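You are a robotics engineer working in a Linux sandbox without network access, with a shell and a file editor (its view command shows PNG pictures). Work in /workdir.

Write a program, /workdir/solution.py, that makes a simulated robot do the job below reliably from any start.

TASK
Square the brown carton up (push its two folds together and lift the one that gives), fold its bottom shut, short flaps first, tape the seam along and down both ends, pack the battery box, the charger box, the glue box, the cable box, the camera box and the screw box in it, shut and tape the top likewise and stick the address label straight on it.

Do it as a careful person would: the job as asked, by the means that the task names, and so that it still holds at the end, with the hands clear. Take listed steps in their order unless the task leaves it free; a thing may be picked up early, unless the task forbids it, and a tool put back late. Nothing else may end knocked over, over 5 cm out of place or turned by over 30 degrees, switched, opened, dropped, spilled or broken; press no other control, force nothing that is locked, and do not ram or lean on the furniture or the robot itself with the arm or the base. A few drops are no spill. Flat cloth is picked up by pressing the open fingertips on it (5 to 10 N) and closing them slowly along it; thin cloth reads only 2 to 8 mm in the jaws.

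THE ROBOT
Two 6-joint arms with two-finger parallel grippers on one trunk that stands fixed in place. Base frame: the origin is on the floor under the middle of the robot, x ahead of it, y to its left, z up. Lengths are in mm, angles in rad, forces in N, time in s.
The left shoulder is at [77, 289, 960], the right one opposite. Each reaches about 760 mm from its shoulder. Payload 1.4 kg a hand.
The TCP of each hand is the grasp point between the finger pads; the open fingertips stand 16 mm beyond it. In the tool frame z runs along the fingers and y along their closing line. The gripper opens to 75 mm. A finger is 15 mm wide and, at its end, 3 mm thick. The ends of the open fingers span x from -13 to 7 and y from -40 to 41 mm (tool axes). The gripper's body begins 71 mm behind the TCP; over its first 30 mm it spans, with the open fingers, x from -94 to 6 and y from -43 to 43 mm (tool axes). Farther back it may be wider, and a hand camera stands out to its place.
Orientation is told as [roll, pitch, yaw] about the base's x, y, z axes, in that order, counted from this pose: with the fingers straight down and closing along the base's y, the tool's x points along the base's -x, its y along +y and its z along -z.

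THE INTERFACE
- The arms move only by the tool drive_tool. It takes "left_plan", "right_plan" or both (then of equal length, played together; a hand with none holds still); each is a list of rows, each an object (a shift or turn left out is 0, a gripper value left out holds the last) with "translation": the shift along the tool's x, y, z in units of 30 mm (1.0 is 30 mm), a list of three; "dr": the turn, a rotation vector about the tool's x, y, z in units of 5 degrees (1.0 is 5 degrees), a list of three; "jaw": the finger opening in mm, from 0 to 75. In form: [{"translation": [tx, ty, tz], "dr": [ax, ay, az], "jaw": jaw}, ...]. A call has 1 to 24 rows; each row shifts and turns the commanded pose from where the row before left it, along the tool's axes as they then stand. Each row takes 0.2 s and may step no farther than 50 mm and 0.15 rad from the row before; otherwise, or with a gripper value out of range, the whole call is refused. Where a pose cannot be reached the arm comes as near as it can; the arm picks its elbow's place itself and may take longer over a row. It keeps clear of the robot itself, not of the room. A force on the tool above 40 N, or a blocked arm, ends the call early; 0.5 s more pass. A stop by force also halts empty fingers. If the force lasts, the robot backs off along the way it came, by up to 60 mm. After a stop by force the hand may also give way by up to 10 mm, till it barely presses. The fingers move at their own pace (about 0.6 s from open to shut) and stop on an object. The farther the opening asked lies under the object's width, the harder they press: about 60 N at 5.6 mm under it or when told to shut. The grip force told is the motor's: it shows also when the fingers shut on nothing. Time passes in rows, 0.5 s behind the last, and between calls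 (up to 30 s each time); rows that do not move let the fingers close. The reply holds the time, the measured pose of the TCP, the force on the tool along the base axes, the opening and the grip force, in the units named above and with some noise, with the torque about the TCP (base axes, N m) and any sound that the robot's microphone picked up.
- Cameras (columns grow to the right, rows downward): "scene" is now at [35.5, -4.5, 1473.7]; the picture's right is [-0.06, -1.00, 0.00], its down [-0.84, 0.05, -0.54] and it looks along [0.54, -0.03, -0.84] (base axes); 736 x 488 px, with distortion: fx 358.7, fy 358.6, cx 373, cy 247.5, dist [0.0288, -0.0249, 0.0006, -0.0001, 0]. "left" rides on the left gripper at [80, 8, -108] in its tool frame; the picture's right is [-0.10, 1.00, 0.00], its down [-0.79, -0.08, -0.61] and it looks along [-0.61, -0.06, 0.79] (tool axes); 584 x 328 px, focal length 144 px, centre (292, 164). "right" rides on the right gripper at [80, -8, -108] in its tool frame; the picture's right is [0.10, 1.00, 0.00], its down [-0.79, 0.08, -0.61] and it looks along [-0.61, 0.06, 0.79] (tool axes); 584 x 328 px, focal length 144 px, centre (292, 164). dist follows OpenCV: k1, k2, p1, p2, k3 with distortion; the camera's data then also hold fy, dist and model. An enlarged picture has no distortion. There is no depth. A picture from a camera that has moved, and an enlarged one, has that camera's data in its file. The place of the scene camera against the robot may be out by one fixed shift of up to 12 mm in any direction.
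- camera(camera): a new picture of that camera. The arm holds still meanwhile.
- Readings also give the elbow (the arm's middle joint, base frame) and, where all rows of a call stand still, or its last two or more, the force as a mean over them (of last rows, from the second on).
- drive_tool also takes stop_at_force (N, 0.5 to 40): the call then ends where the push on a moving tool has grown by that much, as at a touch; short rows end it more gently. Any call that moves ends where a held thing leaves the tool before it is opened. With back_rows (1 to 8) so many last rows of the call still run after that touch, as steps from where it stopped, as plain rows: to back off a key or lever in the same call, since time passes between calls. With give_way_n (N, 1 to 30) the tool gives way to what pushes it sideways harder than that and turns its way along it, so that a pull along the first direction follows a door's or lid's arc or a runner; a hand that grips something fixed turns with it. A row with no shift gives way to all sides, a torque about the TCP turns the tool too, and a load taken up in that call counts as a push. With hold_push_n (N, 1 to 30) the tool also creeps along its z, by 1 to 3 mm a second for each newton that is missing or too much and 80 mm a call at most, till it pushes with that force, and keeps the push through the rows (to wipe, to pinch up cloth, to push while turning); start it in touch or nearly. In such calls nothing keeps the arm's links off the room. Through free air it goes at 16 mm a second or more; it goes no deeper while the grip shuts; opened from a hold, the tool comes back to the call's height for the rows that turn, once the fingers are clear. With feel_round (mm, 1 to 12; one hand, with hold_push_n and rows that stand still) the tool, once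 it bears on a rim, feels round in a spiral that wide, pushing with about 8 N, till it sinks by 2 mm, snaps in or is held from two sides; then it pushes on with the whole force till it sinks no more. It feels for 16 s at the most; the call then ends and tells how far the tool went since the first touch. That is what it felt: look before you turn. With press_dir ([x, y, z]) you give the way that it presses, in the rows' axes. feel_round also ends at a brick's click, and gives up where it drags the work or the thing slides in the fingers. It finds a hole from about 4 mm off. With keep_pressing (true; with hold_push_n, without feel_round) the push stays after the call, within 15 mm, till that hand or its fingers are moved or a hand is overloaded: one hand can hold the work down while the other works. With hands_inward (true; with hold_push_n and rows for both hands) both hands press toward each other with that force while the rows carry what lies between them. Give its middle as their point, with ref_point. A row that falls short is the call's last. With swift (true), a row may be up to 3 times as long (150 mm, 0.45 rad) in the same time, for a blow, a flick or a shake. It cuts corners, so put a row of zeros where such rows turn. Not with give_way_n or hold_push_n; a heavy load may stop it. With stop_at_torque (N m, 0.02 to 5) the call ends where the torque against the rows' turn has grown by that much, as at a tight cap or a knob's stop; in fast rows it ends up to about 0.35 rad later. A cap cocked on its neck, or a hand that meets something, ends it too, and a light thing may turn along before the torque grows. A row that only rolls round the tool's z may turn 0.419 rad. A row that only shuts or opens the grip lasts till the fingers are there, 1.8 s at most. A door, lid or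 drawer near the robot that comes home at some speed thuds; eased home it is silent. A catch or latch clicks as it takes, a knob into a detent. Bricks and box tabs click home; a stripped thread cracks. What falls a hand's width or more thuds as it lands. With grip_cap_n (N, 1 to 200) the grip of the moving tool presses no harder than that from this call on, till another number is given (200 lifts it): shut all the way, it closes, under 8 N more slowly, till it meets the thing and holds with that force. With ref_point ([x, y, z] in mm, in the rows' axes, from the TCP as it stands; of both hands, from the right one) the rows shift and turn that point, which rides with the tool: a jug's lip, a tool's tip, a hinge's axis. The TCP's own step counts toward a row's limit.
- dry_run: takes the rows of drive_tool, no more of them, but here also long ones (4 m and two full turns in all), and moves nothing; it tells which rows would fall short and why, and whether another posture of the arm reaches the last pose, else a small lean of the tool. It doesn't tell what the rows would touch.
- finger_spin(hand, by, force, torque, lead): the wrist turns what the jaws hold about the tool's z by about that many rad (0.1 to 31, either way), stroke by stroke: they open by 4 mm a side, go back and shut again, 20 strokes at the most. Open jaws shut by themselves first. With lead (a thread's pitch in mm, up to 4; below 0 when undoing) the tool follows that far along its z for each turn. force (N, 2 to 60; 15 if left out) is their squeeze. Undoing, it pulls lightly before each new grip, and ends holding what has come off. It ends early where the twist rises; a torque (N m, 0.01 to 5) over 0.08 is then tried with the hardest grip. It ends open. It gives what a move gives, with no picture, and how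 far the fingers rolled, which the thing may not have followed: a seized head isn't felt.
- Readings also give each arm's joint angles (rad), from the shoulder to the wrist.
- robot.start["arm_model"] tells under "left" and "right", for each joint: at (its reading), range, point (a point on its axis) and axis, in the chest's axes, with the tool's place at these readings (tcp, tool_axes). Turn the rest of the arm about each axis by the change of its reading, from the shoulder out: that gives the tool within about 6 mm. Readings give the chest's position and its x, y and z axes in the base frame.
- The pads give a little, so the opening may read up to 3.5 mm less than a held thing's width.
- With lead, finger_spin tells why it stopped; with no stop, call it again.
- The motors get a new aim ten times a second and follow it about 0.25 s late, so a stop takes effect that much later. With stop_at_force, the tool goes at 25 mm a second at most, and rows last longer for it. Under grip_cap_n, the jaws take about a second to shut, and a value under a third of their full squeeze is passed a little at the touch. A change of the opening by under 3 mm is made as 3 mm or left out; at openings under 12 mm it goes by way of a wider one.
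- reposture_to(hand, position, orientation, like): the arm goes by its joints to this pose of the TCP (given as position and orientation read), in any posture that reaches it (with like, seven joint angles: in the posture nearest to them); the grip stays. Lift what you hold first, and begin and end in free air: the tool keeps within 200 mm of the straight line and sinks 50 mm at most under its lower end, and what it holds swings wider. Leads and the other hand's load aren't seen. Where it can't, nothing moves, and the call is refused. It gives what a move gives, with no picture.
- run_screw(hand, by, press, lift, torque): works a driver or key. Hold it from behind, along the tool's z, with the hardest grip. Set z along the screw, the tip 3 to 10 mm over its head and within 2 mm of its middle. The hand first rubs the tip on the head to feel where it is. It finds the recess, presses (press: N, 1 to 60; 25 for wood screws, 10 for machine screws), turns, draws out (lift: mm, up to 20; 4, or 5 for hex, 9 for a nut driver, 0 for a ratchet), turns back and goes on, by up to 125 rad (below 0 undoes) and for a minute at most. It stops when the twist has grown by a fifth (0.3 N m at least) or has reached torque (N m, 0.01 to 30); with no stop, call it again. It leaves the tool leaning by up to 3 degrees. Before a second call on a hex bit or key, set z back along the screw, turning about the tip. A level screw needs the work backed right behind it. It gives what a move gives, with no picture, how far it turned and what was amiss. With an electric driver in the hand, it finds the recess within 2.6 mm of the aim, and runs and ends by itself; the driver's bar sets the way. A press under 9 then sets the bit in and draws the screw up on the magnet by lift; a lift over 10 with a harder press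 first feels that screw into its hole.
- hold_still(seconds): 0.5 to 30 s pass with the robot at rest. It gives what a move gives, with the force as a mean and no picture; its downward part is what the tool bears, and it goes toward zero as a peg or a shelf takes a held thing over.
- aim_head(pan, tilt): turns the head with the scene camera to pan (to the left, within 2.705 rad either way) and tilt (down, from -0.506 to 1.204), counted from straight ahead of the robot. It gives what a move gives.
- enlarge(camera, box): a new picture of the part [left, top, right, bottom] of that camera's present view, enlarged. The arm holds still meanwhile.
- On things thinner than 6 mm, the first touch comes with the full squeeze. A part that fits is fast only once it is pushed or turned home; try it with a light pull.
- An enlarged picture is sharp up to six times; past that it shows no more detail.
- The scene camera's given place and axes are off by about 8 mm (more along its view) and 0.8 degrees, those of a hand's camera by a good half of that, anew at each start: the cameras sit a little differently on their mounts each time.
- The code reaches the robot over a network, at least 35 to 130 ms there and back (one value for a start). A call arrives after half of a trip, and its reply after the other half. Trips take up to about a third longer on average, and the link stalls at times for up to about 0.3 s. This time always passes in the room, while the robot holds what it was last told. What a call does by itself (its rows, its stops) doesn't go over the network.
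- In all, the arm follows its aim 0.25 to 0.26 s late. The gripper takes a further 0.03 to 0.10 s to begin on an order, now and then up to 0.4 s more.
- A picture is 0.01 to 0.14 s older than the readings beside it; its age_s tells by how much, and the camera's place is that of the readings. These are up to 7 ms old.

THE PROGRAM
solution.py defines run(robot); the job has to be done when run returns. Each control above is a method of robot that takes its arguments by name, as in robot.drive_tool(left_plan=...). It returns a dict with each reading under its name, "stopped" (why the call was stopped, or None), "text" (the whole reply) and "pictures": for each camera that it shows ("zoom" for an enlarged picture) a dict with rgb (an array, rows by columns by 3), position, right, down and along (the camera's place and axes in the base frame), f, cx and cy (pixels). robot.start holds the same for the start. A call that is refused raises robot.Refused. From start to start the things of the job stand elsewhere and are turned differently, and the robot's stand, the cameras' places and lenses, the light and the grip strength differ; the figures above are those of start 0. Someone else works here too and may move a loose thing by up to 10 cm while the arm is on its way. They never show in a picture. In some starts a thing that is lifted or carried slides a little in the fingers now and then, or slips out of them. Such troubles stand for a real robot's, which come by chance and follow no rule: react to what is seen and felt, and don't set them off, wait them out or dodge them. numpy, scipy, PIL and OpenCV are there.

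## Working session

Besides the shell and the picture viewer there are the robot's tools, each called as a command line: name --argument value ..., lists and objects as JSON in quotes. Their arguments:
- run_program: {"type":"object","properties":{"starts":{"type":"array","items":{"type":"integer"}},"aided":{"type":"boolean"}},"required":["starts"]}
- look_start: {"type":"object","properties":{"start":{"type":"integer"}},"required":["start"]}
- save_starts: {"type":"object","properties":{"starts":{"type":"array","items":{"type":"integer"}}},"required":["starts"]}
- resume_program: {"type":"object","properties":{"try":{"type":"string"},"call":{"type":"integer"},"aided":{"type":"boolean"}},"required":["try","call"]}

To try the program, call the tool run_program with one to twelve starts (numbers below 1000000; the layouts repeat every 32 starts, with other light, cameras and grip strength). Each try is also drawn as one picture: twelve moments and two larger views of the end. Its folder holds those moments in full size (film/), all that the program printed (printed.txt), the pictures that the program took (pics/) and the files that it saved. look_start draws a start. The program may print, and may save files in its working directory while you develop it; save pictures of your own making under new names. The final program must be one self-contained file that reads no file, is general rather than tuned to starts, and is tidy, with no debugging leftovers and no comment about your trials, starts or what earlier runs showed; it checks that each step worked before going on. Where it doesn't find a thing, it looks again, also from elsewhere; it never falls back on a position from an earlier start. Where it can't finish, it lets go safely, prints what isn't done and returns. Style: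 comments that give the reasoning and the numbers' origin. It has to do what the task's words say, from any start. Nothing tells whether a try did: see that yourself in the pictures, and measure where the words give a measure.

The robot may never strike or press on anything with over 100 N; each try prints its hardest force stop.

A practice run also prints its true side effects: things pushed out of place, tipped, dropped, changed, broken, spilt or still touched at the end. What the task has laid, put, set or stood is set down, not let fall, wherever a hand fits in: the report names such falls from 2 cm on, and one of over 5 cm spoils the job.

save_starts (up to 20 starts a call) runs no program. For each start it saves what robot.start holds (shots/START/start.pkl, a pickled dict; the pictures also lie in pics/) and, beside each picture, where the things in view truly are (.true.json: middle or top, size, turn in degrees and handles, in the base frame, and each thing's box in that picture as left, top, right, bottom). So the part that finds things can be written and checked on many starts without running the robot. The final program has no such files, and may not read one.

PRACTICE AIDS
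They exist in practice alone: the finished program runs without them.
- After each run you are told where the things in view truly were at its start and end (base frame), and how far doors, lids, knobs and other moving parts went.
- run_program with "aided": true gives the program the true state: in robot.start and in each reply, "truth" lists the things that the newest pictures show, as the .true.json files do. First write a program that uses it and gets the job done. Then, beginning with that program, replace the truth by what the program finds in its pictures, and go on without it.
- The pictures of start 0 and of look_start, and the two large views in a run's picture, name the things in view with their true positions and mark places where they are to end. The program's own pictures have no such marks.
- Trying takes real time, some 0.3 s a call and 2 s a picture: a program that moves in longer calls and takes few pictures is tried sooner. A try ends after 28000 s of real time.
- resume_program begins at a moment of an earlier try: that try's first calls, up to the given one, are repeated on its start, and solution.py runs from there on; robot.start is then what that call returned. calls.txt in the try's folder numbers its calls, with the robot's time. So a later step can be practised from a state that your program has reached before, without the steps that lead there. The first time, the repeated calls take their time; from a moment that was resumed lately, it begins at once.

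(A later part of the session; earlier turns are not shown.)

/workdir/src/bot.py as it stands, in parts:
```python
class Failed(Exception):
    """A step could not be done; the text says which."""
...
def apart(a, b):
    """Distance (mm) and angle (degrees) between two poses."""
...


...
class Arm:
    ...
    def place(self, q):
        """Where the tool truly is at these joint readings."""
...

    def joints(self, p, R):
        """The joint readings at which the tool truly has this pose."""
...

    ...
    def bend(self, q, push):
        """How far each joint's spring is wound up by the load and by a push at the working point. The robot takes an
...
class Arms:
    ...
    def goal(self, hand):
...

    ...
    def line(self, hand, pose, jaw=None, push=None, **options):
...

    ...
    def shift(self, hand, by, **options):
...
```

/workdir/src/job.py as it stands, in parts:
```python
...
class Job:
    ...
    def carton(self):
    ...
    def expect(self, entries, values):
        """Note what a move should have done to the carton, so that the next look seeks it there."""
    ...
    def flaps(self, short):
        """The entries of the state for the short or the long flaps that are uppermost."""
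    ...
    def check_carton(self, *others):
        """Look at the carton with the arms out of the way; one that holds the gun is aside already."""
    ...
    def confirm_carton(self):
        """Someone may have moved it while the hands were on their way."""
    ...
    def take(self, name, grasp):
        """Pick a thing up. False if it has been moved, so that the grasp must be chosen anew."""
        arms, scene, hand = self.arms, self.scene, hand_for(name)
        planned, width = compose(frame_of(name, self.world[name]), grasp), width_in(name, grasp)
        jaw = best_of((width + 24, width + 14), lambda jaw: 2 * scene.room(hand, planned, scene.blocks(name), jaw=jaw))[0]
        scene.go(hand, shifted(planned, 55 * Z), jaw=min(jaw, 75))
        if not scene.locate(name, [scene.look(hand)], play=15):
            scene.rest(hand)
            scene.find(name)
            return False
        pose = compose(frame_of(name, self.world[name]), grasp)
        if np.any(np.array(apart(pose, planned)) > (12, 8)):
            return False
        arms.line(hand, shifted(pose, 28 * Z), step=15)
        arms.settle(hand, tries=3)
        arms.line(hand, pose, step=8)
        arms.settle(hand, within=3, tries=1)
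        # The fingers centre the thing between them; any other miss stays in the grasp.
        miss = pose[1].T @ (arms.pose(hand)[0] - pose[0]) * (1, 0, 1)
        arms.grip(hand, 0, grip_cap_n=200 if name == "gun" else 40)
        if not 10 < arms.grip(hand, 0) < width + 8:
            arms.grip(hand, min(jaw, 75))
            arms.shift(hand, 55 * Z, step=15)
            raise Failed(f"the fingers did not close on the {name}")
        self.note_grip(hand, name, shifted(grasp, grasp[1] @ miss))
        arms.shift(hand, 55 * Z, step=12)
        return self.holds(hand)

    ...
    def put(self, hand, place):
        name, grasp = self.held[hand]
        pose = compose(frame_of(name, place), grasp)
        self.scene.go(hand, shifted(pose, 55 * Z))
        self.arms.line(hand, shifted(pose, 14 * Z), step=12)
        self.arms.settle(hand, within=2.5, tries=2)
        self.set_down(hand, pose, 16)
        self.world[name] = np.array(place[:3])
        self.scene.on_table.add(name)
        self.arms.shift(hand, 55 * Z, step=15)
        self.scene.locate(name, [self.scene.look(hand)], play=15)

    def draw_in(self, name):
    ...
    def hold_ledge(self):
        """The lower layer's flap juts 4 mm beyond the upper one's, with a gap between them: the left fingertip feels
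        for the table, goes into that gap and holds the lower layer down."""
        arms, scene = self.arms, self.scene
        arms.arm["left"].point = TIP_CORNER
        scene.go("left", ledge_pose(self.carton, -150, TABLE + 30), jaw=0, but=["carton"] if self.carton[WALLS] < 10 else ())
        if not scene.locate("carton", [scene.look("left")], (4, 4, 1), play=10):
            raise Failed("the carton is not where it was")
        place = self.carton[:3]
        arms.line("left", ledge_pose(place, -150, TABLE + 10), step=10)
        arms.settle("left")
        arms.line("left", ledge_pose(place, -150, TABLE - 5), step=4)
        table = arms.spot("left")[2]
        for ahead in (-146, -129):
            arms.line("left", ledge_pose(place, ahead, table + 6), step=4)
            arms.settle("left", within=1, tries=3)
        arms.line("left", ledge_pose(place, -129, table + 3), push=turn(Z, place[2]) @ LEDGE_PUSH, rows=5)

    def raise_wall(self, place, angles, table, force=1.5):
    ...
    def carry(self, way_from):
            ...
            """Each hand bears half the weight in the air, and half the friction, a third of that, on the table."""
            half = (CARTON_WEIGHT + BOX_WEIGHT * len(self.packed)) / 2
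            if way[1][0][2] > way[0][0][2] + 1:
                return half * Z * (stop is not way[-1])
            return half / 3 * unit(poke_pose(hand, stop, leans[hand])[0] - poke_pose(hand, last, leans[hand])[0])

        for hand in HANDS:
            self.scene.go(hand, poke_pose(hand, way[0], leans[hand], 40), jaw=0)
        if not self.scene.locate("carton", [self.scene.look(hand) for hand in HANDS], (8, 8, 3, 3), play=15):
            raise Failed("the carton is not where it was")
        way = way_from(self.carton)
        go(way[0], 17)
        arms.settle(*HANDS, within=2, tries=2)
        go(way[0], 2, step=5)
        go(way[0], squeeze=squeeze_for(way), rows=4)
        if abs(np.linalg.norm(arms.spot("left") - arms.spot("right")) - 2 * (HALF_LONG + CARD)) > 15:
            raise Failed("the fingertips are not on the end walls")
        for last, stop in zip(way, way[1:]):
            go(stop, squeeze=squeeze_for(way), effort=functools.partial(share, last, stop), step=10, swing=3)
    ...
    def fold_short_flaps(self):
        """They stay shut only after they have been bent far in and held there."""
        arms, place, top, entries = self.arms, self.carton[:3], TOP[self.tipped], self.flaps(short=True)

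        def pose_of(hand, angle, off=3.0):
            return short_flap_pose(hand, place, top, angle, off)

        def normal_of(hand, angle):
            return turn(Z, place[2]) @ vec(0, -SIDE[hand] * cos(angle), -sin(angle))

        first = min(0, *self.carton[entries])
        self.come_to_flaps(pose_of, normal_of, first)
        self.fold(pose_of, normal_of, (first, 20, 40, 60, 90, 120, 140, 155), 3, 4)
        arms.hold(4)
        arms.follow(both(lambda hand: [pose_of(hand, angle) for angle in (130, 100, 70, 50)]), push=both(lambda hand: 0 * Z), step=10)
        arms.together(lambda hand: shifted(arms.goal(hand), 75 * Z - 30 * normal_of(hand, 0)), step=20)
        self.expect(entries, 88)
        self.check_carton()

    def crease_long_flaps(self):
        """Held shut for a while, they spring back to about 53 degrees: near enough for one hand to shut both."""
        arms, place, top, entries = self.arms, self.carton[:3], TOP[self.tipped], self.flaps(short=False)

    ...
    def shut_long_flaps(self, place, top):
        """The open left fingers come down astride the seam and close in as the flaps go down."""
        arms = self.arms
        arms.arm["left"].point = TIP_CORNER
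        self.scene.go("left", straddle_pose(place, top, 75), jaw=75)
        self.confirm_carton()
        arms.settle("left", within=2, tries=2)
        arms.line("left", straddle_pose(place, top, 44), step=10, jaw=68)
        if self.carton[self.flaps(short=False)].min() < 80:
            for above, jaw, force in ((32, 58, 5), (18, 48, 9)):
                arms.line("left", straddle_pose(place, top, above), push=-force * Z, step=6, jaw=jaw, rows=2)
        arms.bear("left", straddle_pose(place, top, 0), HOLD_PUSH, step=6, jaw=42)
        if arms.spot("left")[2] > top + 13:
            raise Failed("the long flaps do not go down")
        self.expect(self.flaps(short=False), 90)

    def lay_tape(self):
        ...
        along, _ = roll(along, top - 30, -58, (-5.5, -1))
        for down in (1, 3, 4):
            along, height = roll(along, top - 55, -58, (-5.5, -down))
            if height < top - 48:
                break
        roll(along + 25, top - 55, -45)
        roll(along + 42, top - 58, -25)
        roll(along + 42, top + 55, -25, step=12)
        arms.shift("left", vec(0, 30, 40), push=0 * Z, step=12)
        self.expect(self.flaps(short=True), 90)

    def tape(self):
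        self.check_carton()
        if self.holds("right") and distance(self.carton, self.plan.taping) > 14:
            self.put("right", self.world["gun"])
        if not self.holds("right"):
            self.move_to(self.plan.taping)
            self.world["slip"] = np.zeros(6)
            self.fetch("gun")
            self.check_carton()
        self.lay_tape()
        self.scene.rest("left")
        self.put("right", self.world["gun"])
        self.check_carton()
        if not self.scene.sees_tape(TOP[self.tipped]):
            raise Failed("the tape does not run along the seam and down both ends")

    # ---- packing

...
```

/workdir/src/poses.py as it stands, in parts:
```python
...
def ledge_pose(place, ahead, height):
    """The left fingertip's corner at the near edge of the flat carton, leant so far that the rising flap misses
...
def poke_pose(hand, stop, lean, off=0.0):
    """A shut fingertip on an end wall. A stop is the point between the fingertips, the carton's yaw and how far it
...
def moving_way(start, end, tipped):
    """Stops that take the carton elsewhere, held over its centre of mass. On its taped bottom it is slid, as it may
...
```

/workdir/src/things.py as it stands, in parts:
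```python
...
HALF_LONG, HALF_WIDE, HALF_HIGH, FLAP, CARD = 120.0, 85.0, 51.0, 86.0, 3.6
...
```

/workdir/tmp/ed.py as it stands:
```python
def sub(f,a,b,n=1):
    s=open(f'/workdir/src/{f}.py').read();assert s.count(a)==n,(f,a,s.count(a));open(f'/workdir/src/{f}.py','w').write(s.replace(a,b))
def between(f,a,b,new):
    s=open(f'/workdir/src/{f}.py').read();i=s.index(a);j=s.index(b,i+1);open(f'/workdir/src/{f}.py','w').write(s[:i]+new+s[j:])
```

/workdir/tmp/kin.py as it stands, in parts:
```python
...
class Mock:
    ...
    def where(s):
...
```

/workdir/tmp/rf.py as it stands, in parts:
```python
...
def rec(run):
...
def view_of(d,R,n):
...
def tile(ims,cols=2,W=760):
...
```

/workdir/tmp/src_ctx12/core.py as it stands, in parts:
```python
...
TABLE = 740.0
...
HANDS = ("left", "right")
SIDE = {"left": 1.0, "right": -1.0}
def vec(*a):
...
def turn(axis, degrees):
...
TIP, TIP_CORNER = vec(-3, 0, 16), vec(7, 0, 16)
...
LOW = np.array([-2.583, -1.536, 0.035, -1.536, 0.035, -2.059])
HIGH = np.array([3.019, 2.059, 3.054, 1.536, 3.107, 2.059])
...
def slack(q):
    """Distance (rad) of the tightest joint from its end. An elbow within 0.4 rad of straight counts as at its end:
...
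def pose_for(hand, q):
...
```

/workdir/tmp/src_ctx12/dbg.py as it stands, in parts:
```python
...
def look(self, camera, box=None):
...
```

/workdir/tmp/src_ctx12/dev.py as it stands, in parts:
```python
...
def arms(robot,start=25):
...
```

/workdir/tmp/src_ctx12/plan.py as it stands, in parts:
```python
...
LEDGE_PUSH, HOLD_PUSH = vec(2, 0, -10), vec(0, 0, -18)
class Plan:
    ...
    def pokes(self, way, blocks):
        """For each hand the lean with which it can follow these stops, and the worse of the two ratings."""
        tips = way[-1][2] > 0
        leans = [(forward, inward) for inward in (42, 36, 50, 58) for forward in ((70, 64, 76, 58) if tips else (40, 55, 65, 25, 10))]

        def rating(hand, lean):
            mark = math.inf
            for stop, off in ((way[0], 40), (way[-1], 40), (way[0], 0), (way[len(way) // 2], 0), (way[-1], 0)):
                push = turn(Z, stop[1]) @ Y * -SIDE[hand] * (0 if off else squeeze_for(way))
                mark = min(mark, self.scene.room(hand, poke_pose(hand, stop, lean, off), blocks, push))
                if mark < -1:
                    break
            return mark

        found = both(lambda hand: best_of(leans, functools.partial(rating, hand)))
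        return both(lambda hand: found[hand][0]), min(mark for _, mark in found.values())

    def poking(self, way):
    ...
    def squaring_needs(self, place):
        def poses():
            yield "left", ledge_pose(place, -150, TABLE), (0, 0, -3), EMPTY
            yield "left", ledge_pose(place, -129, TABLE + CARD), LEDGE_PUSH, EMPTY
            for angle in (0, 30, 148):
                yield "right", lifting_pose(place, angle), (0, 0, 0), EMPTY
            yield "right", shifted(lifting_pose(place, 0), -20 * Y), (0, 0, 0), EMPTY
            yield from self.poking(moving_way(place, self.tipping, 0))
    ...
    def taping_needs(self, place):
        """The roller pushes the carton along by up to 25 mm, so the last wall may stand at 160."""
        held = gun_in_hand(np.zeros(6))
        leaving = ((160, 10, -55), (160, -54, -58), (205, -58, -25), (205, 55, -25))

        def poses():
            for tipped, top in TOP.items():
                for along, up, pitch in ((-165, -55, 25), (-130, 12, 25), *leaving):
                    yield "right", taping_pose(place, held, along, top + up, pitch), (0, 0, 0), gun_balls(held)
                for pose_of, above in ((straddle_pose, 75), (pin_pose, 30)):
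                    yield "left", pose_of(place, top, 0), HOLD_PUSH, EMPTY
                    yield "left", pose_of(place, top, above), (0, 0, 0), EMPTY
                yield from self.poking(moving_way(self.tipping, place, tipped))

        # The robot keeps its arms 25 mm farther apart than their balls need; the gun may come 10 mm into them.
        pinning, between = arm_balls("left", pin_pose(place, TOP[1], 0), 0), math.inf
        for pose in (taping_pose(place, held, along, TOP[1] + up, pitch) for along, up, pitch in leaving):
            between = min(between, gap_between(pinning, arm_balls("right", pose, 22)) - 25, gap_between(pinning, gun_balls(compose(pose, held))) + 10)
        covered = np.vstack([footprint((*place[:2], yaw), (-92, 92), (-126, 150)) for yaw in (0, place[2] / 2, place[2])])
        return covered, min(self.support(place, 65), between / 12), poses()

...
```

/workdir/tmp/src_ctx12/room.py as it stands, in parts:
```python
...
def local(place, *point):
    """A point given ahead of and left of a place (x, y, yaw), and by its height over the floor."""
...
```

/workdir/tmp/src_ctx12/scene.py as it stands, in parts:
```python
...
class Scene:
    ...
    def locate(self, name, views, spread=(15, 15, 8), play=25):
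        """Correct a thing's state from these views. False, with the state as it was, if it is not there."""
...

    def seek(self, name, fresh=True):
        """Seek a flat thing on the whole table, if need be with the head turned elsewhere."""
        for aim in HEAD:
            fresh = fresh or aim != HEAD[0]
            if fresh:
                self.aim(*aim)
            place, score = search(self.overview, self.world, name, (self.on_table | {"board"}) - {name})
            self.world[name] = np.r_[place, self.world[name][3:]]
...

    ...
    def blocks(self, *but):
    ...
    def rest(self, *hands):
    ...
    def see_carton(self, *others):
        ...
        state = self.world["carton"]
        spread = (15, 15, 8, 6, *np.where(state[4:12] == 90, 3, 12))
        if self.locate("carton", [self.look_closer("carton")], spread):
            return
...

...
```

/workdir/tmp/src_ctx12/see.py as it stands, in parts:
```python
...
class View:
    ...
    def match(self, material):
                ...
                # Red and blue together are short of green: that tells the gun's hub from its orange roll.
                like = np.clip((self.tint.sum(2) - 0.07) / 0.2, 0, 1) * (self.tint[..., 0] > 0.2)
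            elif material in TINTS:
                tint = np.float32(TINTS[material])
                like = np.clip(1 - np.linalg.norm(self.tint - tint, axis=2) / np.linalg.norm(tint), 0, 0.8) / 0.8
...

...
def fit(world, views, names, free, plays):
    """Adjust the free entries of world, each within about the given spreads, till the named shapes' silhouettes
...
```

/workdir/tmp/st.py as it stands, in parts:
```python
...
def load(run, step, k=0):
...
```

```bash
cd /workdir && rm -rf tmp/src_ctx13 && cp -r src tmp/src_ctx13 && cat > tmp/e1.py <<'EOF'
exec(open('/workdir/tmp/ed.py').read())
# 1 ledge
sub('job','''        arms.line("left", ledge_pose(place, -129, table + 3), push=turn(Z, place[2]) @ LEDGE_PUSH, rows=5)
''','''        # Right in against the card before it presses, or it slips off the ledge; the carton yields by 4 mm.
        arms.line("left", ledge_pose(place, -125, table + 1), step=2)
        arms.line("left", arms.goal("left"), push=turn(Z, place[2]) @ LEDGE_PUSH, rows=4)
        self.expect(slice(2), local(place, 4, 0, 0)[:2])
''')
sub('plan','''ledge_pose(place, -129, TABLE + CARD)''','''ledge_pose(place, -125, TABLE + CARD)''')
# 2 pokes
sub('plan','''        leans = [(forward, inward) for inward in (42, 36, 50, 58) for forward in ((70, 64, 76, 58) if tips else (40, 55, 65, 25, 10))]
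''','''        leans = [(forward, inward) for inward in (42, 36, 50, 58) + (() if tips else (30, 26))
                 for forward in ((70, 64, 76, 58) if tips else (40, 55, 65, 75, 25, 10))]
''')
sub('plan','''"""The roller pushes the carton along by up to 25 mm, so the last wall may stand at 160."""''',
 '''"""The roller pushes the carton along and turns it a little: the poses for the last wall and for the way back allow for that."""''')
sub('plan','''                yield from self.poking(moving_way(self.tipping, place, tipped))

''','''                yield from self.poking(moving_way(self.tipping, place, tipped))
            yield from self.poking(moving_way(place + (8, 10, 4), self.tipping, 1))

''')
# 3 flaps
sub('scene','''        spread = (15, 15, 8, 6, *np.where(state[4:12] == 90, 3, 12))
''','''        # Flaps that are shut for good hardly show in the outline, so their angles are left as they are.
        spread = (15, 15, 8, 6, *np.where(state[4:12] == 90, 0, 12))
''')
sub('job','''        self.expect(entries, 88)
        self.check_carton()
''','''        self.expect(entries, 88)
        self.check_carton()
        if min(self.carton[entries]) < 70:
            raise Failed("a short flap springs back too far")
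        self.expect(entries, 90)
''')
sub('job','''        self.expect(self.flaps(short=False), 90)
''','''        self.expect(self.flaps(short=False), 89)
''')
sub('job','''        arms.shift("left", vec(0, 30, 40), push=0 * Z, step=12)
        self.expect(self.flaps(short=True), 90)
''','''        arms.shift("left", vec(0, 30, 40), push=0 * Z, step=12)
''')
sub('job','''            raise Failed("the tape does not run along the seam and down both ends")
''','''            raise Failed("the tape does not run along the seam and down both ends")
        self.expect(self.flaps(short=False), 90)
''')
sub('job','''(8, 8, 3, 3), play=15):
            raise Failed("the carton is not where it was")
''','''(8, 8, 3, 3), play=15):
            self.confirm_carton()
''')
# 4 gun
sub('see','''                like = np.clip((self.tint.sum(2) - 0.07) / 0.2, 0, 1) * (self.tint[..., 0] > 0.2)
''','''                like = np.clip((self.tint.sum(2) - 0.07) / 0.2, 0, 1) * (self.tint[..., 0] > 0.2)
                like[self.light < 0.27] = np.nan
''')
sub('scene','''    def seek(self, name, fresh=True):
''','''    def locate_under(self, hand, name):
        """The same with the camera of the hand above it. Seen from afar and partly hidden, its turn may be well off."""
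        view, before = self.look(hand), self.world[name]
        for turned in (0, 10, -10, 20, -20):
            self.world[name] = before + (0, 0, turned)
            if self.locate(name, [view], play=15):
                return True
        self.world[name] = before
        return False

    def seek(self, name, fresh=True):
''')
sub('job','''        if not scene.locate(name, [scene.look(hand)], play=15):
            scene.rest(hand)
''','''        if not scene.locate_under(hand, name):
            scene.rest(hand)
''')
sub('job','''        self.scene.locate(name, [self.scene.look(hand)], play=15)
''','''        self.scene.locate_under(hand, name)
''')
EOF
python3 tmp/e1.py && cat tmp/rf.py && grep -n 'FIT gun\|FIT slip' runs/080_start5/log.txt | tail -12
```

```text
"""rf.py RUN:CALL ... : redo the recorded fits at those calls with the present code, and draw them"""
exec(open('/workdir/tmp/v2.py').read())
import glob
def rec(run):
    d=glob.glob(f'/workdir/runs/{run}*')[0];return d,pickle.load(open(d+'/rec.pkl','rb'))
def view_of(d,R,n):
    v=View.__new__(View);vars(v).update(R['views'][n]);f=sorted((x for x in glob.glob(f'{d}/pics/*.png') if '/000_' not in x),key=lambda x:int(x.split('/')[-1].split('_')[0]))[list(R['views']).index(n)]
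    v.rgb=cv2.imread(f)[:,:,::-1].astype(np.float32);v.balance(R['grey'][v.name]);return v
def drawfit(v,names,w,s=1):
    im=cv2.resize(v.rgb[:,:,::-1].astype(np.uint8),None,fx=s,fy=s,interpolation=cv2.INTER_CUBIC)
    for n in names:
        if n=='fingers' and v.name=='scene': continue
        sh=v.shape(n,w)
        for p in v.outline(sh,w)[1]:
            if np.isfinite(p).all() and abs(p).max()<5000: cv2.circle(im,(int(p[0]*s),int(p[1]*s)),1,(255,0,255),-1)
        for p in v.edges(sh,w,4)[2]: cv2.circle(im,(int(p[0]*s),int(p[1]*s)),1,(0,255,0),-1)
    return im
def tile(ims,cols=2,W=760):
    ims=[cv2.resize(im,(W,int(im.shape[0]*W/im.shape[1])),interpolation=cv2.INTER_AREA) for im in ims];ims+=[ims[0]*0]*(-len(ims)%cols);rows=[]
    for i in range(0,len(ims),cols):
        H=max(im.shape[0] for im in ims[i:i+cols]);rows.append(np.hstack([np.pad(im,((0,H-im.shape[0]),(0,0),(0,0))) for im in ims[i:i+cols]]))
    cv2.imwrite('/workdir/tmp/t.png',np.vstack(rows))
if __name__=='__main__':
    ims=[]
    for a in sys.argv[1:]:
        run,n=a.split(':');d,R=rec(run)
        _,w,vs,names,free,plays,share,after=[f for f in R['fits'] if f[0]==int(n)][0]
        V=[view_of(d,R,k) for k in vs];sh=fit(w,V,names,free,plays);print(a,names,'%.2f was %.2f'%(sh,share),[w[k] for k in free])
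        ims+=[drawfit(v,names,w,2) for v in V]
    tile(ims,2 if len(ims)<5 else 3,760 if len(ims)<5 else 560)
917:[837 1444]   FIT gun 0.28 [837] [ 292.  -764.    -6.4] | true [293.0, -767.0, 769.0] 3.0 tilt 0 @837
919:[841 1447]   FIT gun 0.90 [841] [ 281.6 -758.1   -6.6] | true [293.0, -767.0, 769.0] 3.0 tilt 0 @841
922:[843 1451]   FIT gun 0.26 [843] [ 293.5 -763.9   -6.8] | true [293.0, -767.0, 769.0] 3.0 tilt 0 @843
924:[847 1454]   FIT gun 0.90 [847] [ 281.6 -758.2   -6.5] | true [293.0, -767.0, 769.0] 3.0 tilt 0 @847
933:[852 1462]   FIT gun 0.27 [852] [ 292.9 -764.5   -5.4] | true [293.0, -767.0, 769.0] 3.0 tilt 0 @852
935:[856 1466]   FIT gun 0.90 [856] [ 281.5 -758.1   -6.7] | true [293.0, -767.0, 769.0] 3.0 tilt 0 @856
938:[858 1469]   FIT gun 0.28 [858] [ 293.7 -763.6   -6.8] | true [293.0, -767.0, 769.0] 3.0 tilt 0 @858
940:[862 1473]   FIT gun 0.89 [862] [ 281.6 -758.6   -5.9] | true [293.0, -767.0, 769.0] 3.0 tilt 0 @862
943:[864 1476]   FIT gun 0.29 [864] [ 294.  -764.3   -5.8] | true [293.0, -767.0, 769.0] 3.0 tilt 0 @864
945:[868 1480]   FIT gun 0.91 [868] [ 281.6 -758.1   -6.6] | true [293.0, -767.0, 769.0] 3.0 tilt 0 @868
948:[870 1483]   FIT gun 0.27 [870] [ 295.9 -764.5   -6.8] | true [293.0, -767.0, 769.0] 3.0 tilt 0 @870
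950:[874 1487]   FIT gun 0.70 [874] [ 353.4 -768.   140.3] | true [293.0, -767.0, 769.0] 3.0 tilt 0 @874
```

```bash
cd /workdir && cat > tmp/t1.py <<'EOF'
exec(open('/workdir/tmp/rf.py').read().split("if __name__")[0])
d,R=rec('080_start5')
import copy
for n in (837,843):
  _,w,vs,names,free,plays,share,after=[f for f in R['fits'] if f[0]==n][0]
  V=[view_of(d,R,k) for k in vs]
  for t in (0,10,-10,20,-20):
    w2=copy.deepcopy(w); w2['gun']=w['gun']+(0,0,t)
    print(n,t,round(fit(w2,V,names,free,plays),2),w2['gun'].round(1))
# all gun fits in run 080, old and new share
for run in ('080_start1','080_start6'):
  d,R=rec(run)
  for f in R['fits']:
    n,w,vs,names,free,plays,share,after=f
    if names in (['gun'],['slip']) and n>42:
        V=[view_of(d,R,k) for k in vs]; w=copy.deepcopy(w); print(run,n,names,[v.name for v in V],round(share,2),round(fit(w,V,names,free,plays),2),(w[names[0]]-after[names[0]]).round(1))
EOF
OMP_NUM_THREADS=1 python3 -W ignore tmp/t1.py
```

```text
837 0 0.29 [ 292.2 -763.4   -7.2]
837 10 0.69 [ 293.4 -771.4    4.5]
837 -10 0.3 [ 291.7 -756.9  -17.1]
837 20 0.58 [ 286.6 -772.2    4.6]
837 -20 0.3 [ 291.4 -752.2  -24.6]
843 0 0.26 [ 293.5 -763.9   -6.8]
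843 10 0.61 [ 294.5 -771.7    4.7]
843 -10 0.28 [ 293.2 -756.9  -17.6]
843 20 0.53 [ 292.7 -772.     4.8]
843 -20 0.29 [ 293.8 -750.1  -27.8]
080_start1 78 ['gun'] ['right'] 0.85 0.86 [-0.   0.2  0.1]
080_start1 93 ['gun'] ['right'] 0.8 0.81 [-0.  0.  0.]
080_start1 299 ['gun'] ['right'] 0.84 0.85 [-0.5 -0.7 -0.3]
080_start1 323 ['slip'] ['right', 'scene'] 0.73 0.72 [ 0.1  0.2  0.  -0.1 -0.1 -0. ]
080_start1 366 ['gun'] ['right'] 0.78 0.81 [-0.4 -0.2 -0. ]
080_start1 642 ['gun'] ['right'] 0.93 0.89 [-0.5 -0.5 -0.2]
080_start1 667 ['slip'] ['right', 'scene'] 0.69 0.69 [ 0.1 -0.   0.1 -0.1 -0.   0.1]
080_start1 708 ['gun'] ['right'] 0.88 0.86 [-0.4 -0.7 -0.3]
080_start1 763 ['gun'] ['right'] 0.83 0.83 [ 0.2 -0.4 -0.2]
080_start1 780 ['gun'] ['right'] 0.83 0.84 [-0.  0.  0.]
080_start6 76 ['gun'] ['right'] 0.79 0.83 [-0.2 -0.1 -0. ]
080_start6 91 ['gun'] ['right'] 0.71 0.79 [-0.1 -0.2 -0. ]
080_start6 338 ['gun'] ['right'] 0.98 0.99 [-0.  0. -0.]
080_start6 363 ['slip'] ['right', 'scene'] 0.77 0.75 [ 0.7 -0.2 -0.   0.2 -0.1 -0. ]
080_start6 404 ['gun'] ['right'] 0.96 0.96 [0. 0. 0.]
080_start6 417 ['gun'] ['right'] 0.97 0.98 [-0. -0. -0.]
080_start6 439 ['slip'] ['right', 'scene'] 0.77 0.75 [ 0.7 -0.3  0.1  0.2  0.   0. ]
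080_start6 482 ['gun'] ['right'] 0.97 0.98 [-0.  0. -0.]
080_start6 803 ['gun'] ['right'] 0.97 0.97 [-0. -0. -0.]
080_start6 825 ['gun'] ['scene'] 0.78 0.7 [ 0.1 -0.1 -0. ]
080_start6 827 ['gun'] ['right'] 0.95 0.96 [0. 0. 0.]
080_start6 851 ['slip'] ['right', 'scene'] 0.8 0.79 [ 0.4 -0.1  0.1 -0.  -0.  -0. ]
080_start6 893 ['gun'] ['right'] 0.95 0.96 [-0. -0.  0.]
080_start6 947 ['gun'] ['right'] 0.82 0.88 [-0.  -0.3 -0. ]
080_start6 962 ['gun'] ['right'] 0.83 0.89 [-0.1 -0.2 -0.1]
```

```bash
cd /workdir && grep -n 'EXC\|=====\|TAPE' runs/080_start6/log.txt | cut -c1-200; cat tmp/tl.sh; cat runs/080_start6/printed.txt
```

```text
1:[  0    0] ===== look round
47:[ 42   77] ===== make room
107:[ 91  154] ===== square the carton up
151:[131  230]  EXC square_once Failed('the right fold did not give')
200:[175  312]  EXC square_once Failed('the right fold did not give')
260:[231  435] ===== turn its bottom up
304:[274  503] ===== fold the bottom flaps
348:[315  595] ===== tape the bottom
446:[410  762]  TAPE False [ 1. -1.  0.  3. -1.  6.  1.  0.  1. -1. -0.  0.  1.]
447:[410  762]  EXC tape Failed('the tape does not run along the seam and down both ends')
529:[488  899]  TAPE True [20. 19. 18. 18. 18. 18. 18. 17. 16. 17. 17. 17. 16.]
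530:[488  899] ===== stand it upright
595:[552 1008] ===== pack the battery box
619:[574 1040] ===== pack the charger box
644:[597 1079] ===== pack the glue box
660:[610 1098]   EXC take Failed('the fingers did not close on the glue')
661:[610 1098]  EXC pack Failed('the fingers did not close on the glue')
694:[641 1142] ===== pack the cable box
721:[666 1182] ===== pack the camera box
747:[690 1221] ===== pack the screw box
774:[715 1259] ===== fold the top flaps
822:[760 1359] ===== tape the top
837:[775 1379]   EXC carry Failed('a move was cut short (stopped in row 4 (left hand): the arm was blocked (hand on something outside); the commanded pose is now the measured one)')
838:[775 1379]  EXC tape Failed('a move was cut short (stopped in row 4 (left hand): the arm was blocked (hand on something outside); the commanded pose is now the measured one)')
887:[816 1439]   EXC lay_tape Failed('a move was cut short (stopped in row 7 (right hand): the held thing left the tool; the commanded pose is now the measured one)')
888:[816 1439]  EXC tape Failed('a move was cut short (stopped in row 7 (right hand): the held thing left the tool; the commanded pose is now the measured one)')
973:[899 1580]  TAPE True [18. 19. 18. 18. 17. 17. 16. 16. 15. 19. 16. 15. 13.]
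974:[899 1580] ===== stick the label on
1023:[945 1651] ===== put the tape gun back
1044:[962 1670] ===== clear the hands
#!/bin/bash
# tl.sh RUN from to : compact roller lines
grep 'roller\|TAPE\|EXC' /workdir/runs/$1*/log.txt | sed -E 's/ lag\[[^]]*\]//g; s/ [lr]:\[[^]]*\]//g; s/ w[0-9]+//g; s/ P\[[^]]*\]//g; s/  +/ /g; s/\| roller//' | cut -c1-170 | sed -n "$2"
square the carton up: the right fold did not give
square the carton up: the right fold did not give
tape the bottom: the tape does not run along the seam and down both ends
pack the glue box: the fingers did not close on the glue
tape the top: a move was cut short (stopped in row 4 (left hand): the arm was blocked (hand on something outside); the commanded pose is now the measured one)
tape the top: a move was cut short (stopped in row 7 (right hand): the held thing left the tool; the commanded pose is now the measured one)
the gun has slipped out
The parcel is packed, taped and labelled.
```

```bash
cd /workdir && sed -n '644,662p;822,840p' runs/080_start6/log.txt | cut -c1-190; tmp/tl.sh 080_start6 '3,16p'; echo; tmp/tl.sh 080_start6 '44,56p'
```

```text
[597 1079] ===== pack the glue box
[597 1079] > pack glue
[598 1085]  m24 l:[217 541 984] lag[-66   2   0] P[0 0 0] w0 
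[599 1086]  m3 l:[150 543 983] lag[ 1 -1  1] P[0 0 0] w0 
[600 1086]  FIT carton 0.99 [600] [395.4 -52.9   2.4  91.7  90.   67.8  89.2  91.9   1.5   4.5   0.3   1.9   3. ] | true inside [406.0, -50.0, 748.0] -87.0 
[600 1086]  > take glue
[601 1089]   m10 l:[321 317 810] lag[ 1  0 -4] P[0 0 0] w54 
[602 1089]   FIT glue 0.99 [602] [308.7 308.3  31.2] | true [316.0, 311.0, 753.0] 32.0 tilt 0 @602
[603 1090]   m2 l:[320 317 779] lag[4 1 0] P[0 0 0] w54 
[604 1090]   m1 l:[325 316 778] lag[0 1 1] P[0 0 0] w54 
[605 1091]   m1 l:[324 318 778] lag[ 0 -1  1] P[0 0 0] w54 
[606 1093]   m4 l:[324 318 751] lag[ 0 -1  0] P[0 0 0] w54 
[607 1095]   m1 l:[324 318 750] lag[ 1 -1  1] P[0 0 0] w0 
[608 1096]   m1 l:[324 318 750] lag[ 1 -1  1] P[0 0 0] w0 
[609 1097]   m1 l:[324 318 750] lag[ 1 -1  1] P[0 0 0] w54 
[610 1098]   m4 l:[321 319 806] lag[ 3 -1  0] P[0 0 0] w54 
[610 1098]   EXC take Failed('the fingers did not close on the glue')
[610 1098]  EXC pack Failed('the fingers did not close on the glue')
[610 1098] > back_off
[760 1359] ===== tape the top
[760 1359] > tape
[761 1359]  FIT carton 0.96 [761] [388.6 -51.8   1.5  91.8  90.   63.6  89.2  91.9  87.4  54.6  87.9  55.3   3. ] | true inside [401.0, -47.0, 748.0] -87.0 
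[761 1359]  > carry
[762 1364]   m17 l:[379 111 813] lag[ 6  0 -2] P[0 0 0] w0 
[763 1368]   m17 r:[ 396 -211  810] lag[-4 -4  0] P[0 0 0] w0 
[765 1368]   FIT carton 0.60 [764, 765] [387.8 -49.1   2.2  93.2  90.   63.6  89.2  91.9  87.4  54.6  87.9  55.3   3. ] | true inside [401.0, -47.0, 748.0] -87.0 lb=90 lw=92 lt=91 bt=53 ft=5
[766 1368]   m1 l:[378  91 813] lag[ 4  0 -3] P[0 0 0] w0 r:[ 396 -186  811] lag[-3 -3  0] P[0 0 0] w0 
[767 1369]   m1 l:[381  91 812] lag[ 1  0 -2] P[0 0 0] w0 r:[ 395 -186  811] lag[-1 -3  0] P[0 0 0] w0 
[768 1370]   m1 l:[381  91 809] lag[1 0 1] P[0 0 0] w0 r:[ 391 -189  808] lag[2 0 3] P[0 0 0] w0 
[769 1371]   m3 l:[385  75 810] lag[-2  1  0] P[0 0 0] w0 r:[ 389 -175  807] lag[4 1 3] P[0 0 0] w0 
[770 1373]   m4 l:[385  71 811] lag[-2  2 -1] P[ 0 -8  0] w0 r:[ 388 -170  809] lag[ 5 -2  2] P[0 8 0] w0 
[771 1374]   m4 l:[371  59 812] lag[ 1  5 -2] P[ 1 -8  0] w0 r:[ 429 -175  808] lag[1 0 3] P[-1  8  0] w0 
[772 1375]   m4 l:[361  45 813] lag[ 2  5 -2] P[ 3 -8  0] w0 r:[ 463 -173  808] lag[ 2 -1  3] P[-2  7  0] w0 
[775 1379]   m4 l:[348  31 806] lag[0 0 0] P[0 0 0] w0 r:[ 501 -172  806] lag[0 0 0] P[0 0 0] w0 
[775 1379]   EXC carry Failed('a move was cut short (stopped in row 4 (left hand): the arm was blocked (hand on something outside); the commanded pose is now the measured one)')
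[775 1379]  EXC tape Failed('a move was cut short (stopped in row 4 (left hand): the arm was blocked (hand on something outside); the commanded pose is now the measured one)')
[775 1379] > back_off
[776 1380]  m3 l:[349  31 806] lag[-1 -1  0] P[0 0 0] w0 r:[ 501 -172  806] lag[0 0 0] P[0 0 0] w0 
[365 670] m2  [ -11 -148 -44] g26 skew-1 in [454.0, -68.0, 921.0] -44.0
[366 671] m1  [ -13 -145 -42] g26 skew-1 in [454.0, -68.0, 921.0] -44.0
[367 672] m4  [ -13 -133 -38] g26 skew-0 in [454.0, -68.0, 921.0] -44.0
[368 674] m5  [ -10 -134 -10] g25 skew-0 in [454.0, -68.0, 921.0] -44.0
[369 675] m2  [ -10 -133 1] g25 skew-0 in [454.0, -68.0, 921.0] -44.0
[370 676] m1  [ -8 -132 6] g25 skew-0 in [454.0, -68.0, 921.0] -44.0
[371 677] m1  [ -7 -124 17] g26 skew-1 in [454.0, -68.0, 921.0] -44.0
[372 677] m1  [ -11 -107 21] g29 skew-2 in [454.0, -68.0, 921.0] -44.0
[373 679] m4  [ -7 -105 20] g26 skew-1 in [454.0, -68.0, 921.0] -44.0
[374 681] m8  [ -7 -62 20] g21 skew-1 in [454.0, -68.0, 921.0] -44.0
[375 683] m7  [-12 -14 20] g21 skew-1 in [454.0, -68.0, 921.0] -44.0
[376 684] m4  [-12 -14 19] g21 skew-1 in [454.0, -68.0, 921.0] -44.0
[377 687] m12  [-12 -14 19] g21 skew-1 in [454.0, -68.0, 921.0] -44.0
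[378 689] m6 LEAD79/0.19  [-17 -9 21] g23 skew-2 in [454.0, -68.0, 921.0] -44.0

[450 815] m9 rip, rip  [ 9 -60 20] g22 skew-1 in [454.0, -68.0, 921.0] -44.0
[451 817] m7 rip  [ 7 -18 20] g21 skew-1 in [454.0, -68.0, 921.0] -44.0
[452 819] m4  [ 7 -18 20] g21 skew-1 in [454.0, -68.0, 921.0] -44.0
[453 822] m13  [ 9 -16 20] g21 skew-1 in [454.0, -68.0, 921.0] -44.0
[454 824] m6 LEAD78/0.20  [ 9 -16 20] g21 skew-1 in [454.0, -68.0, 921.0] -44.0
[455 825] m2 LEAD82/0.21  [ 9 -16 20] g21 skew-1 in [454.0, -68.0, 921.0] -44.0
[456 826] m2 LEAD82/0.21  [ 9 -16 20] g21 skew-1 in [454.0, -68.0, 921.0] -44.0
[457 828] m10 rip, rip  [ 5 19 20] g11 skew-1 in [454.0, -68.0, 921.0] -44.0
[458 831] m10 rip  [ 7 53 19] g1 skew-0 in [454.0, -68.0, 921.0] -44.0
[459 835] m17 rip, rip  [11 79 19] g-25 skew2 in [454.0, -68.0, 921.0] -44.0
[460 839] m17 rip  [ 13 106 18] g-51 skew2 in [454.0, -68.0, 921.0] -44.0
[461 840] m4  [ 11 118 19] g-56 skew3 in [454.0, -68.0, 921.0] -44.0
[462 841] m1  [ 8 122 18] g-56 skew3 in [454.0, -68.0, 921.0] -44.0
```

```bash
cd /workdir && sed -n '663,672p' runs/080_start6/log.txt | cut -c1-150; grep -n '^\[36[2-9]\|^\[44[0-9]' runs/080_start6/log.txt | cut -c1-190; sed -n '772,775p' runs/080_start6/calls.txt | cut -c1-400
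```

```text
[611 1100]  m3 l:[319 319 807] lag[ 1  0 -1] P[0 0 0] w54 r:[ 152 -533  985] lag[-1 -3  0] P[0 0 0] w0 
[612 1101]  m6 l:[314 316 874] lag[2 0 2] P[0 0 0] w54 
[613 1102]  m1 r:[ 152 -533  985] lag[-1 -3  0] P[0 0 0] w0 
[613 1102] > pack glue
[614 1104]  m9 l:[150 545 984] lag[ 2 -2  0] P[0 0 0] w0 
[615 1104]  FIT carton 0.99 [615] [395.4 -52.8   2.4  91.7  90.   64.6  89.2  91.9   1.5   4.5   0.3   1.8   3. ] | true inside [406.0, -50.0, 748.0] 
[615 1104]  > take glue
[616 1107]   m10 l:[319 318 807] lag[ 5  0 -1] P[0 0 0] w54 
[617 1107]   FIT glue 0.00 [617] [308.7 308.3  31.2] | true [415.0, 303.0, 753.0] 29.0 tilt 0 @617
[618 1110]   m10 l:[152 545 980] lag[-1 -2  4] P[0 0 0] w0 
400:[363  669]    FIT slip 0.77 [362, 363] [-0.3 -0.4  0.9 -0.4 -3.2  0.9] | true [646.0, -250.0, 981.0] 131.0 tilt 92 @363
401:[365  670]   m2 r:[ 543 -184  872] lag[-3 -3  3] P[0 0 0] w22  | roller [ -11 -148  -44] g26 skew-1 in [454.0, -68.0, 921.0] -44.0
402:[366  671]   m1 r:[ 539 -186  874] lag[ 0 -1  1] P[0 0 0] w22  | roller [ -13 -145  -42] g26 skew-1 in [454.0, -68.0, 921.0] -44.0
403:[367  672]   m4 r:[ 528 -171  878] lag[ 3 -5 -3] P[-4  4  0] w22  | roller [ -13 -133  -38] g26 skew-0 in [454.0, -68.0, 921.0] -44.0
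404:[368  674]   m5 r:[ 530 -168  908] lag[-1 -2  1] P[-4  4  0] w22  | roller [ -10 -134  -10] g25 skew-0 in [454.0, -68.0, 921.0] -44.0
405:[369  675]   m2 r:[ 532 -170  918] lag[-3  1  2] P[-1  1  0] w22  | roller [ -10 -133    1] g25 skew-0 in [454.0, -68.0, 921.0] -44.0
482:[441  805]   m2 r:[ 559 -174  871] lag[-4 -1  4] P[0 0 0] w22  | roller [   7 -151  -45] g26 skew-1 in [454.0, -68.0, 921.0] -44.0
483:[442  805]   m1 r:[ 553 -174  875] lag[ 2 -2  0] P[0 0 0] w22  | roller [   5 -147  -42] g26 skew-1 in [454.0, -68.0, 921.0] -44.0
484:[443  807]   m4 r:[ 541 -160  877] lag[ 4 -3 -2] P[-4  4  0] w22  rip | roller [   4 -134  -38] g26 skew-1 in [454.0, -68.0, 921.0] -44.0
485:[444  808]   m5 r:[ 546 -156  911] lag[-2 -1 -2] P[-4  4  0] w22  rip | roller [  10 -135   -6] g25 skew-1 in [454.0, -68.0, 921.0] -44.0
486:[445  809]   m2 r:[ 548 -158  921] lag[-3  0 -1] P[-1  1  0] w22  | roller [  10 -135    5] g25 skew-1 in [454.0, -68.0, 921.0] -44.0
487:[446  810]   m1 r:[ 546 -154  927] lag[-1 -3 -2] P[-1  1  0] w22  | roller [  12 -133    9] g25 skew-1 in [454.0, -68.0, 921.0] -44.0
488:[447  811]   m1 r:[ 539 -150  936] lag[ 6 -7 -6] P[-1  1  0] w22  | roller [   9 -122   19] g27 skew-1 in [454.0, -68.0, 921.0] -44.0
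489:[448  812]   m1 r:[ 532 -146  940] lag[ 14 -11  -5] P[-1  1  0] w22  | roller [   7 -115   23] g28 skew-2 in [454.0, -68.0, 921.0] -44.0
490:[449  813]   m3 r:[ 531 -144  935] lag[2 0 5] P[ 0  0 -6] w22  rip | roller [   8 -110   20] g26 skew-2 in [454.0, -68.0, 921.0] -44.0
772 1375.4 s drive_tool
773 1377.3 s drive_tool
774 1378.0 s reposture_to
775 1378.8 s reposture_to
```

```bash
cd /workdir && cat > tmp/t1.py <<'EOF'
exec(open('/workdir/tmp/st.py').read())
job=load('080_start6','tape the top'); p=job.plan
start=vec(387.8,-49.1,2.2); way=moving_way(start,p.taping,3); print(p.taping)
leans,mark=p.pokes(way,job.scene.blocks('carton')); print(leans,mark)
for h in HANDS:
  arm=job.arms.arm[h]; arm.point=TIP
  for s in way:
    pose=poke_pose(h,s,leans[h]); q=arm.joints(*pose); push=turn(Z,s[1])@Y*-SIDE[h]*8
    b=arm.bend(q,push); print(h,np.round(pose[0]),np.round(q,2),np.round(b,2),round(apart(pose_for(h,q),pose_for(h,q+b))[0]),round(slack(q+b),2))
print(LOW,HIGH)
EOF
OMP_NUM_THREADS=1 python3 -W ignore tmp/t1.py; sed -n '841,852p' runs/080_start6/log.txt | cut -c1-200
```

```text
[440. -75.  47.]
{'left': (10, 42), 'right': (55, 36)} 1.1358672496279532
left [378.  84. 822.] [0.3 0.4 2.2 0.  1.  0.5] [ 0.  -0.  -0.  -0.1 -0.1  0. ] 30 0.84
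left [365.  73. 822.] [ 0.4  0.3  2.4 -0.2  1.1  0.7] [ 0.  -0.  -0.  -0.1 -0.1  0. ] 35 0.71
left [354.  57. 822.] [ 0.5  0.2  2.5 -0.4  1.3  1. ] [ 0.  -0.  -0.  -0.1 -0.   0. ] 45 0.59
left [345.  37. 822.] [ 0.6  0.2  2.5 -0.5  1.5  1.2] [ 0.  -0.  -0.  -0.1 -0.   0. ] 55 0.54
left [339.  13. 822.] [ 0.8  0.2  2.5 -0.5  1.7  1.5] [-0.  -0.  -0.  -0.1  0.   0. ] 59 0.52
right [ 381. -182.  815.] [ 0.1  0.3  2.8 -0.9  0.9  0. ] [ 0.  -0.  -0.  -0.  -0.1  0. ] 31 0.3
right [ 420. -187.  815.] [-0.   0.4  2.5 -0.6  0.7 -0.2] [ 0.   0.   0.   0.  -0.1  0. ] 37 0.55
right [ 458. -188.  815.] [-0.1  0.5  2.1 -0.2  0.6 -0.5] [ 0.   0.   0.   0.1 -0.1  0. ] 43 0.41
right [ 494. -183.  815.] [-0.   0.7  1.7  0.3  0.5 -0.8] [ 0.   0.   0.   0.1 -0.1  0. ] 44 0.34
right [ 528. -174.  815.] [-0.   1.   1.2  0.9  0.4 -1.1] [ 0.   0.   0.   0.1 -0.1  0. ] 43 0.34
[-2.6 -1.5  0.  -1.5  0.  -2.1] [3.  2.1 3.1 1.5 3.1 2.1]
[777 1382]  m6 l:[331  47 865] lag[1 0 3] P[0 0 0] w0 
[778 1384]  m6 r:[ 491 -202  856] lag[2 1 2] P[0 0 0] w0 
[778 1384] > tape
[779 1388]  m18 l:[149 544 983] lag[ 2 -1  1] P[0 0 0] w0 
[780 1392]  m18 r:[ 150 -543  985] lag[ 1  0 -1] P[0 0 0] w0 
[781 1392]  FIT carton 0.13 [781] [419.7 -75.9   4.1  98.6  90.   63.4  89.2  91.9  87.4  52.5  87.9  64.3   3. ] | true inside [438.0, -69.0, 748.0] -53.0 
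[783 1393]  FIT carton 0.35 [783] [464.7 -79.5 -47.4  95.   90.   61.8  88.3  91.   87.4  54.6  82.4  55.3   3. ] | true inside [438.0, -69.0, 748.0] -53.0 
[783 1393]  FIT carton 0.26 [783] [436.7 -89.8 -24.7  97.4  90.   63.6  89.   91.9  87.2  54.7  88.5  55.3   3. ] | true inside [438.0, -69.0, 748.0] -53.0 
[783 1393]  FIT carton 0.20 [783] [ 436.6 -101.5  -14.5   98.8   90.    63.5   89.2   91.6   87.4   54.6   92.2   55.2    3. ] | true inside [438.0, -69.0, 748.0] -53.0 
[783 1393]  FIT carton 0.27 [783] [458.  -88.2  11.4  97.8  90.   63.7  89.2  91.9  87.4  52.9  83.1  55.4   3. ] | true inside [438.0, -69.0, 748.0] -53.0 
[783 1393]  FIT carton 1.00 [783] [426.3 -72.   36.5  91.9  89.9  64.7  89.2  91.9  87.4  52.1  84.   53.2   3. ] | true inside [438.0, -69.0, 748.0] -53.0 
[783 1393]  FIT carton 1.00 [783] [426.3 -71.9  36.6  91.8  89.9  65.4  89.2  91.9  87.4  52.5  84.3  53.3   3. ] | true inside [438.0, -69.0, 748.0] -53.0 
```

```bash
cd /workdir && sed -i 's/^job=load/np.set_printoptions(precision=3);job=load/' tmp/t1.py && OMP_NUM_THREADS=1 python3 -W ignore tmp/t1.py | grep left; grep -c LEAD runs/080_start*/log.txt; grep -h LEAD runs/080_start*/log.txt | grep -o 'LEAD[0-9]*/[0-9.]*' | sort | uniq -c | sort -k2 | tail -32 | tr '\n' ' '; ls runs/080_start6/ runs/080_start6/film | head -30
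```

```text
{'left': (10, 42), 'right': (55, 36)} 1.1358672496279532
left [378.  84. 822.] [0.31 0.41 2.19 0.01 0.96 0.47] [ 0.03 -0.   -0.01 -0.05 -0.09  0.02] 30 0.84
left [365.  73. 822.] [ 0.37  0.32  2.36 -0.22  1.09  0.73] [ 0.03 -0.01 -0.02 -0.09 -0.07  0.02] 35 0.71
left [354.  57. 822.] [ 0.48  0.25  2.49 -0.38  1.27  1.  ] [ 0.02 -0.01 -0.03 -0.12 -0.04  0.02] 45 0.59
left [345.  37. 822.] [ 0.62  0.22  2.55 -0.47  1.49  1.25] [ 0.01 -0.01 -0.04 -0.14 -0.02  0.02] 55 0.54
left [339.  13. 822.] [ 0.78  0.23  2.54 -0.46  1.73  1.51] [-0.   -0.01 -0.04 -0.14  0.01  0.02] 59 0.52
runs/080_start1/log.txt:13
runs/080_start3/log.txt:3
runs/080_start4/log.txt:5
runs/080_start5/log.txt:3
runs/080_start6/log.txt:8
runs/080_start7/log.txt:1
      1 LEAD78/0.20       1 LEAD79/0.09       1 LEAD79/0.19       1 LEAD80/0.11       1 LEAD80/0.15       1 LEAD80/0.18       2 LEAD81/0.09       1 LEAD81/0.10       1 LEAD81/0.17       1 LEAD81/0.18       2 LEAD82/0.11       5 LEAD82/0.21       2 LEAD83/0.10       2 LEAD83/0.19       2 LEAD83/0.20       1 LEAD84/0.19       3 LEAD84/0.20       1 LEAD85/0.18       1 LEAD85/0.20       1 LEAD86/0.20       1 LEAD91/0.14       1 LEAD93/0.14 runs/080_start6/:
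calls.txt
film
film.png
log.txt
pics
printed.txt
rec.pkl
solution.py

runs/080_start6/film:
00_0s.png
01_51s.png
02_108s.png
03_197s.png
04_315s.png
05_479s.png
06_669s.png
07_804s.png
08_992s.png
09_1234s.png
10_1449s.png
11_1673s.png
```

```bash
cd /workdir && grep -h -o 'blocked ([^)]*)' runs/*/log.txt runs/*/printed.txt 2>/dev/null | sort | uniq -c; grep -n 'blocked' runs/07[7-9]*/log.txt runs/08*/log.txt | grep -v 'EXC tape\|EXC pack' | cut -c1-150; cat > tmp/t2.py <<'EOF'
exec(open('/workdir/tmp/rf.py').read().split("if __name__")[0])
d,R=rec('080_start6')
ims=[view_of(d,R,n).rgb[:,:,::-1].astype(np.uint8) for n in (761,764,765,781)]
tile(ims,2,600)
EOF
python3 -W ignore tmp/t2.py
```

```text
     29 blocked (hand on something outside)
runs/080_start6/log.txt:837:[775 1379]   EXC carry Failed('a move was cut short (stopped in row 4 (left hand): the arm was blocked (hand on something 
```

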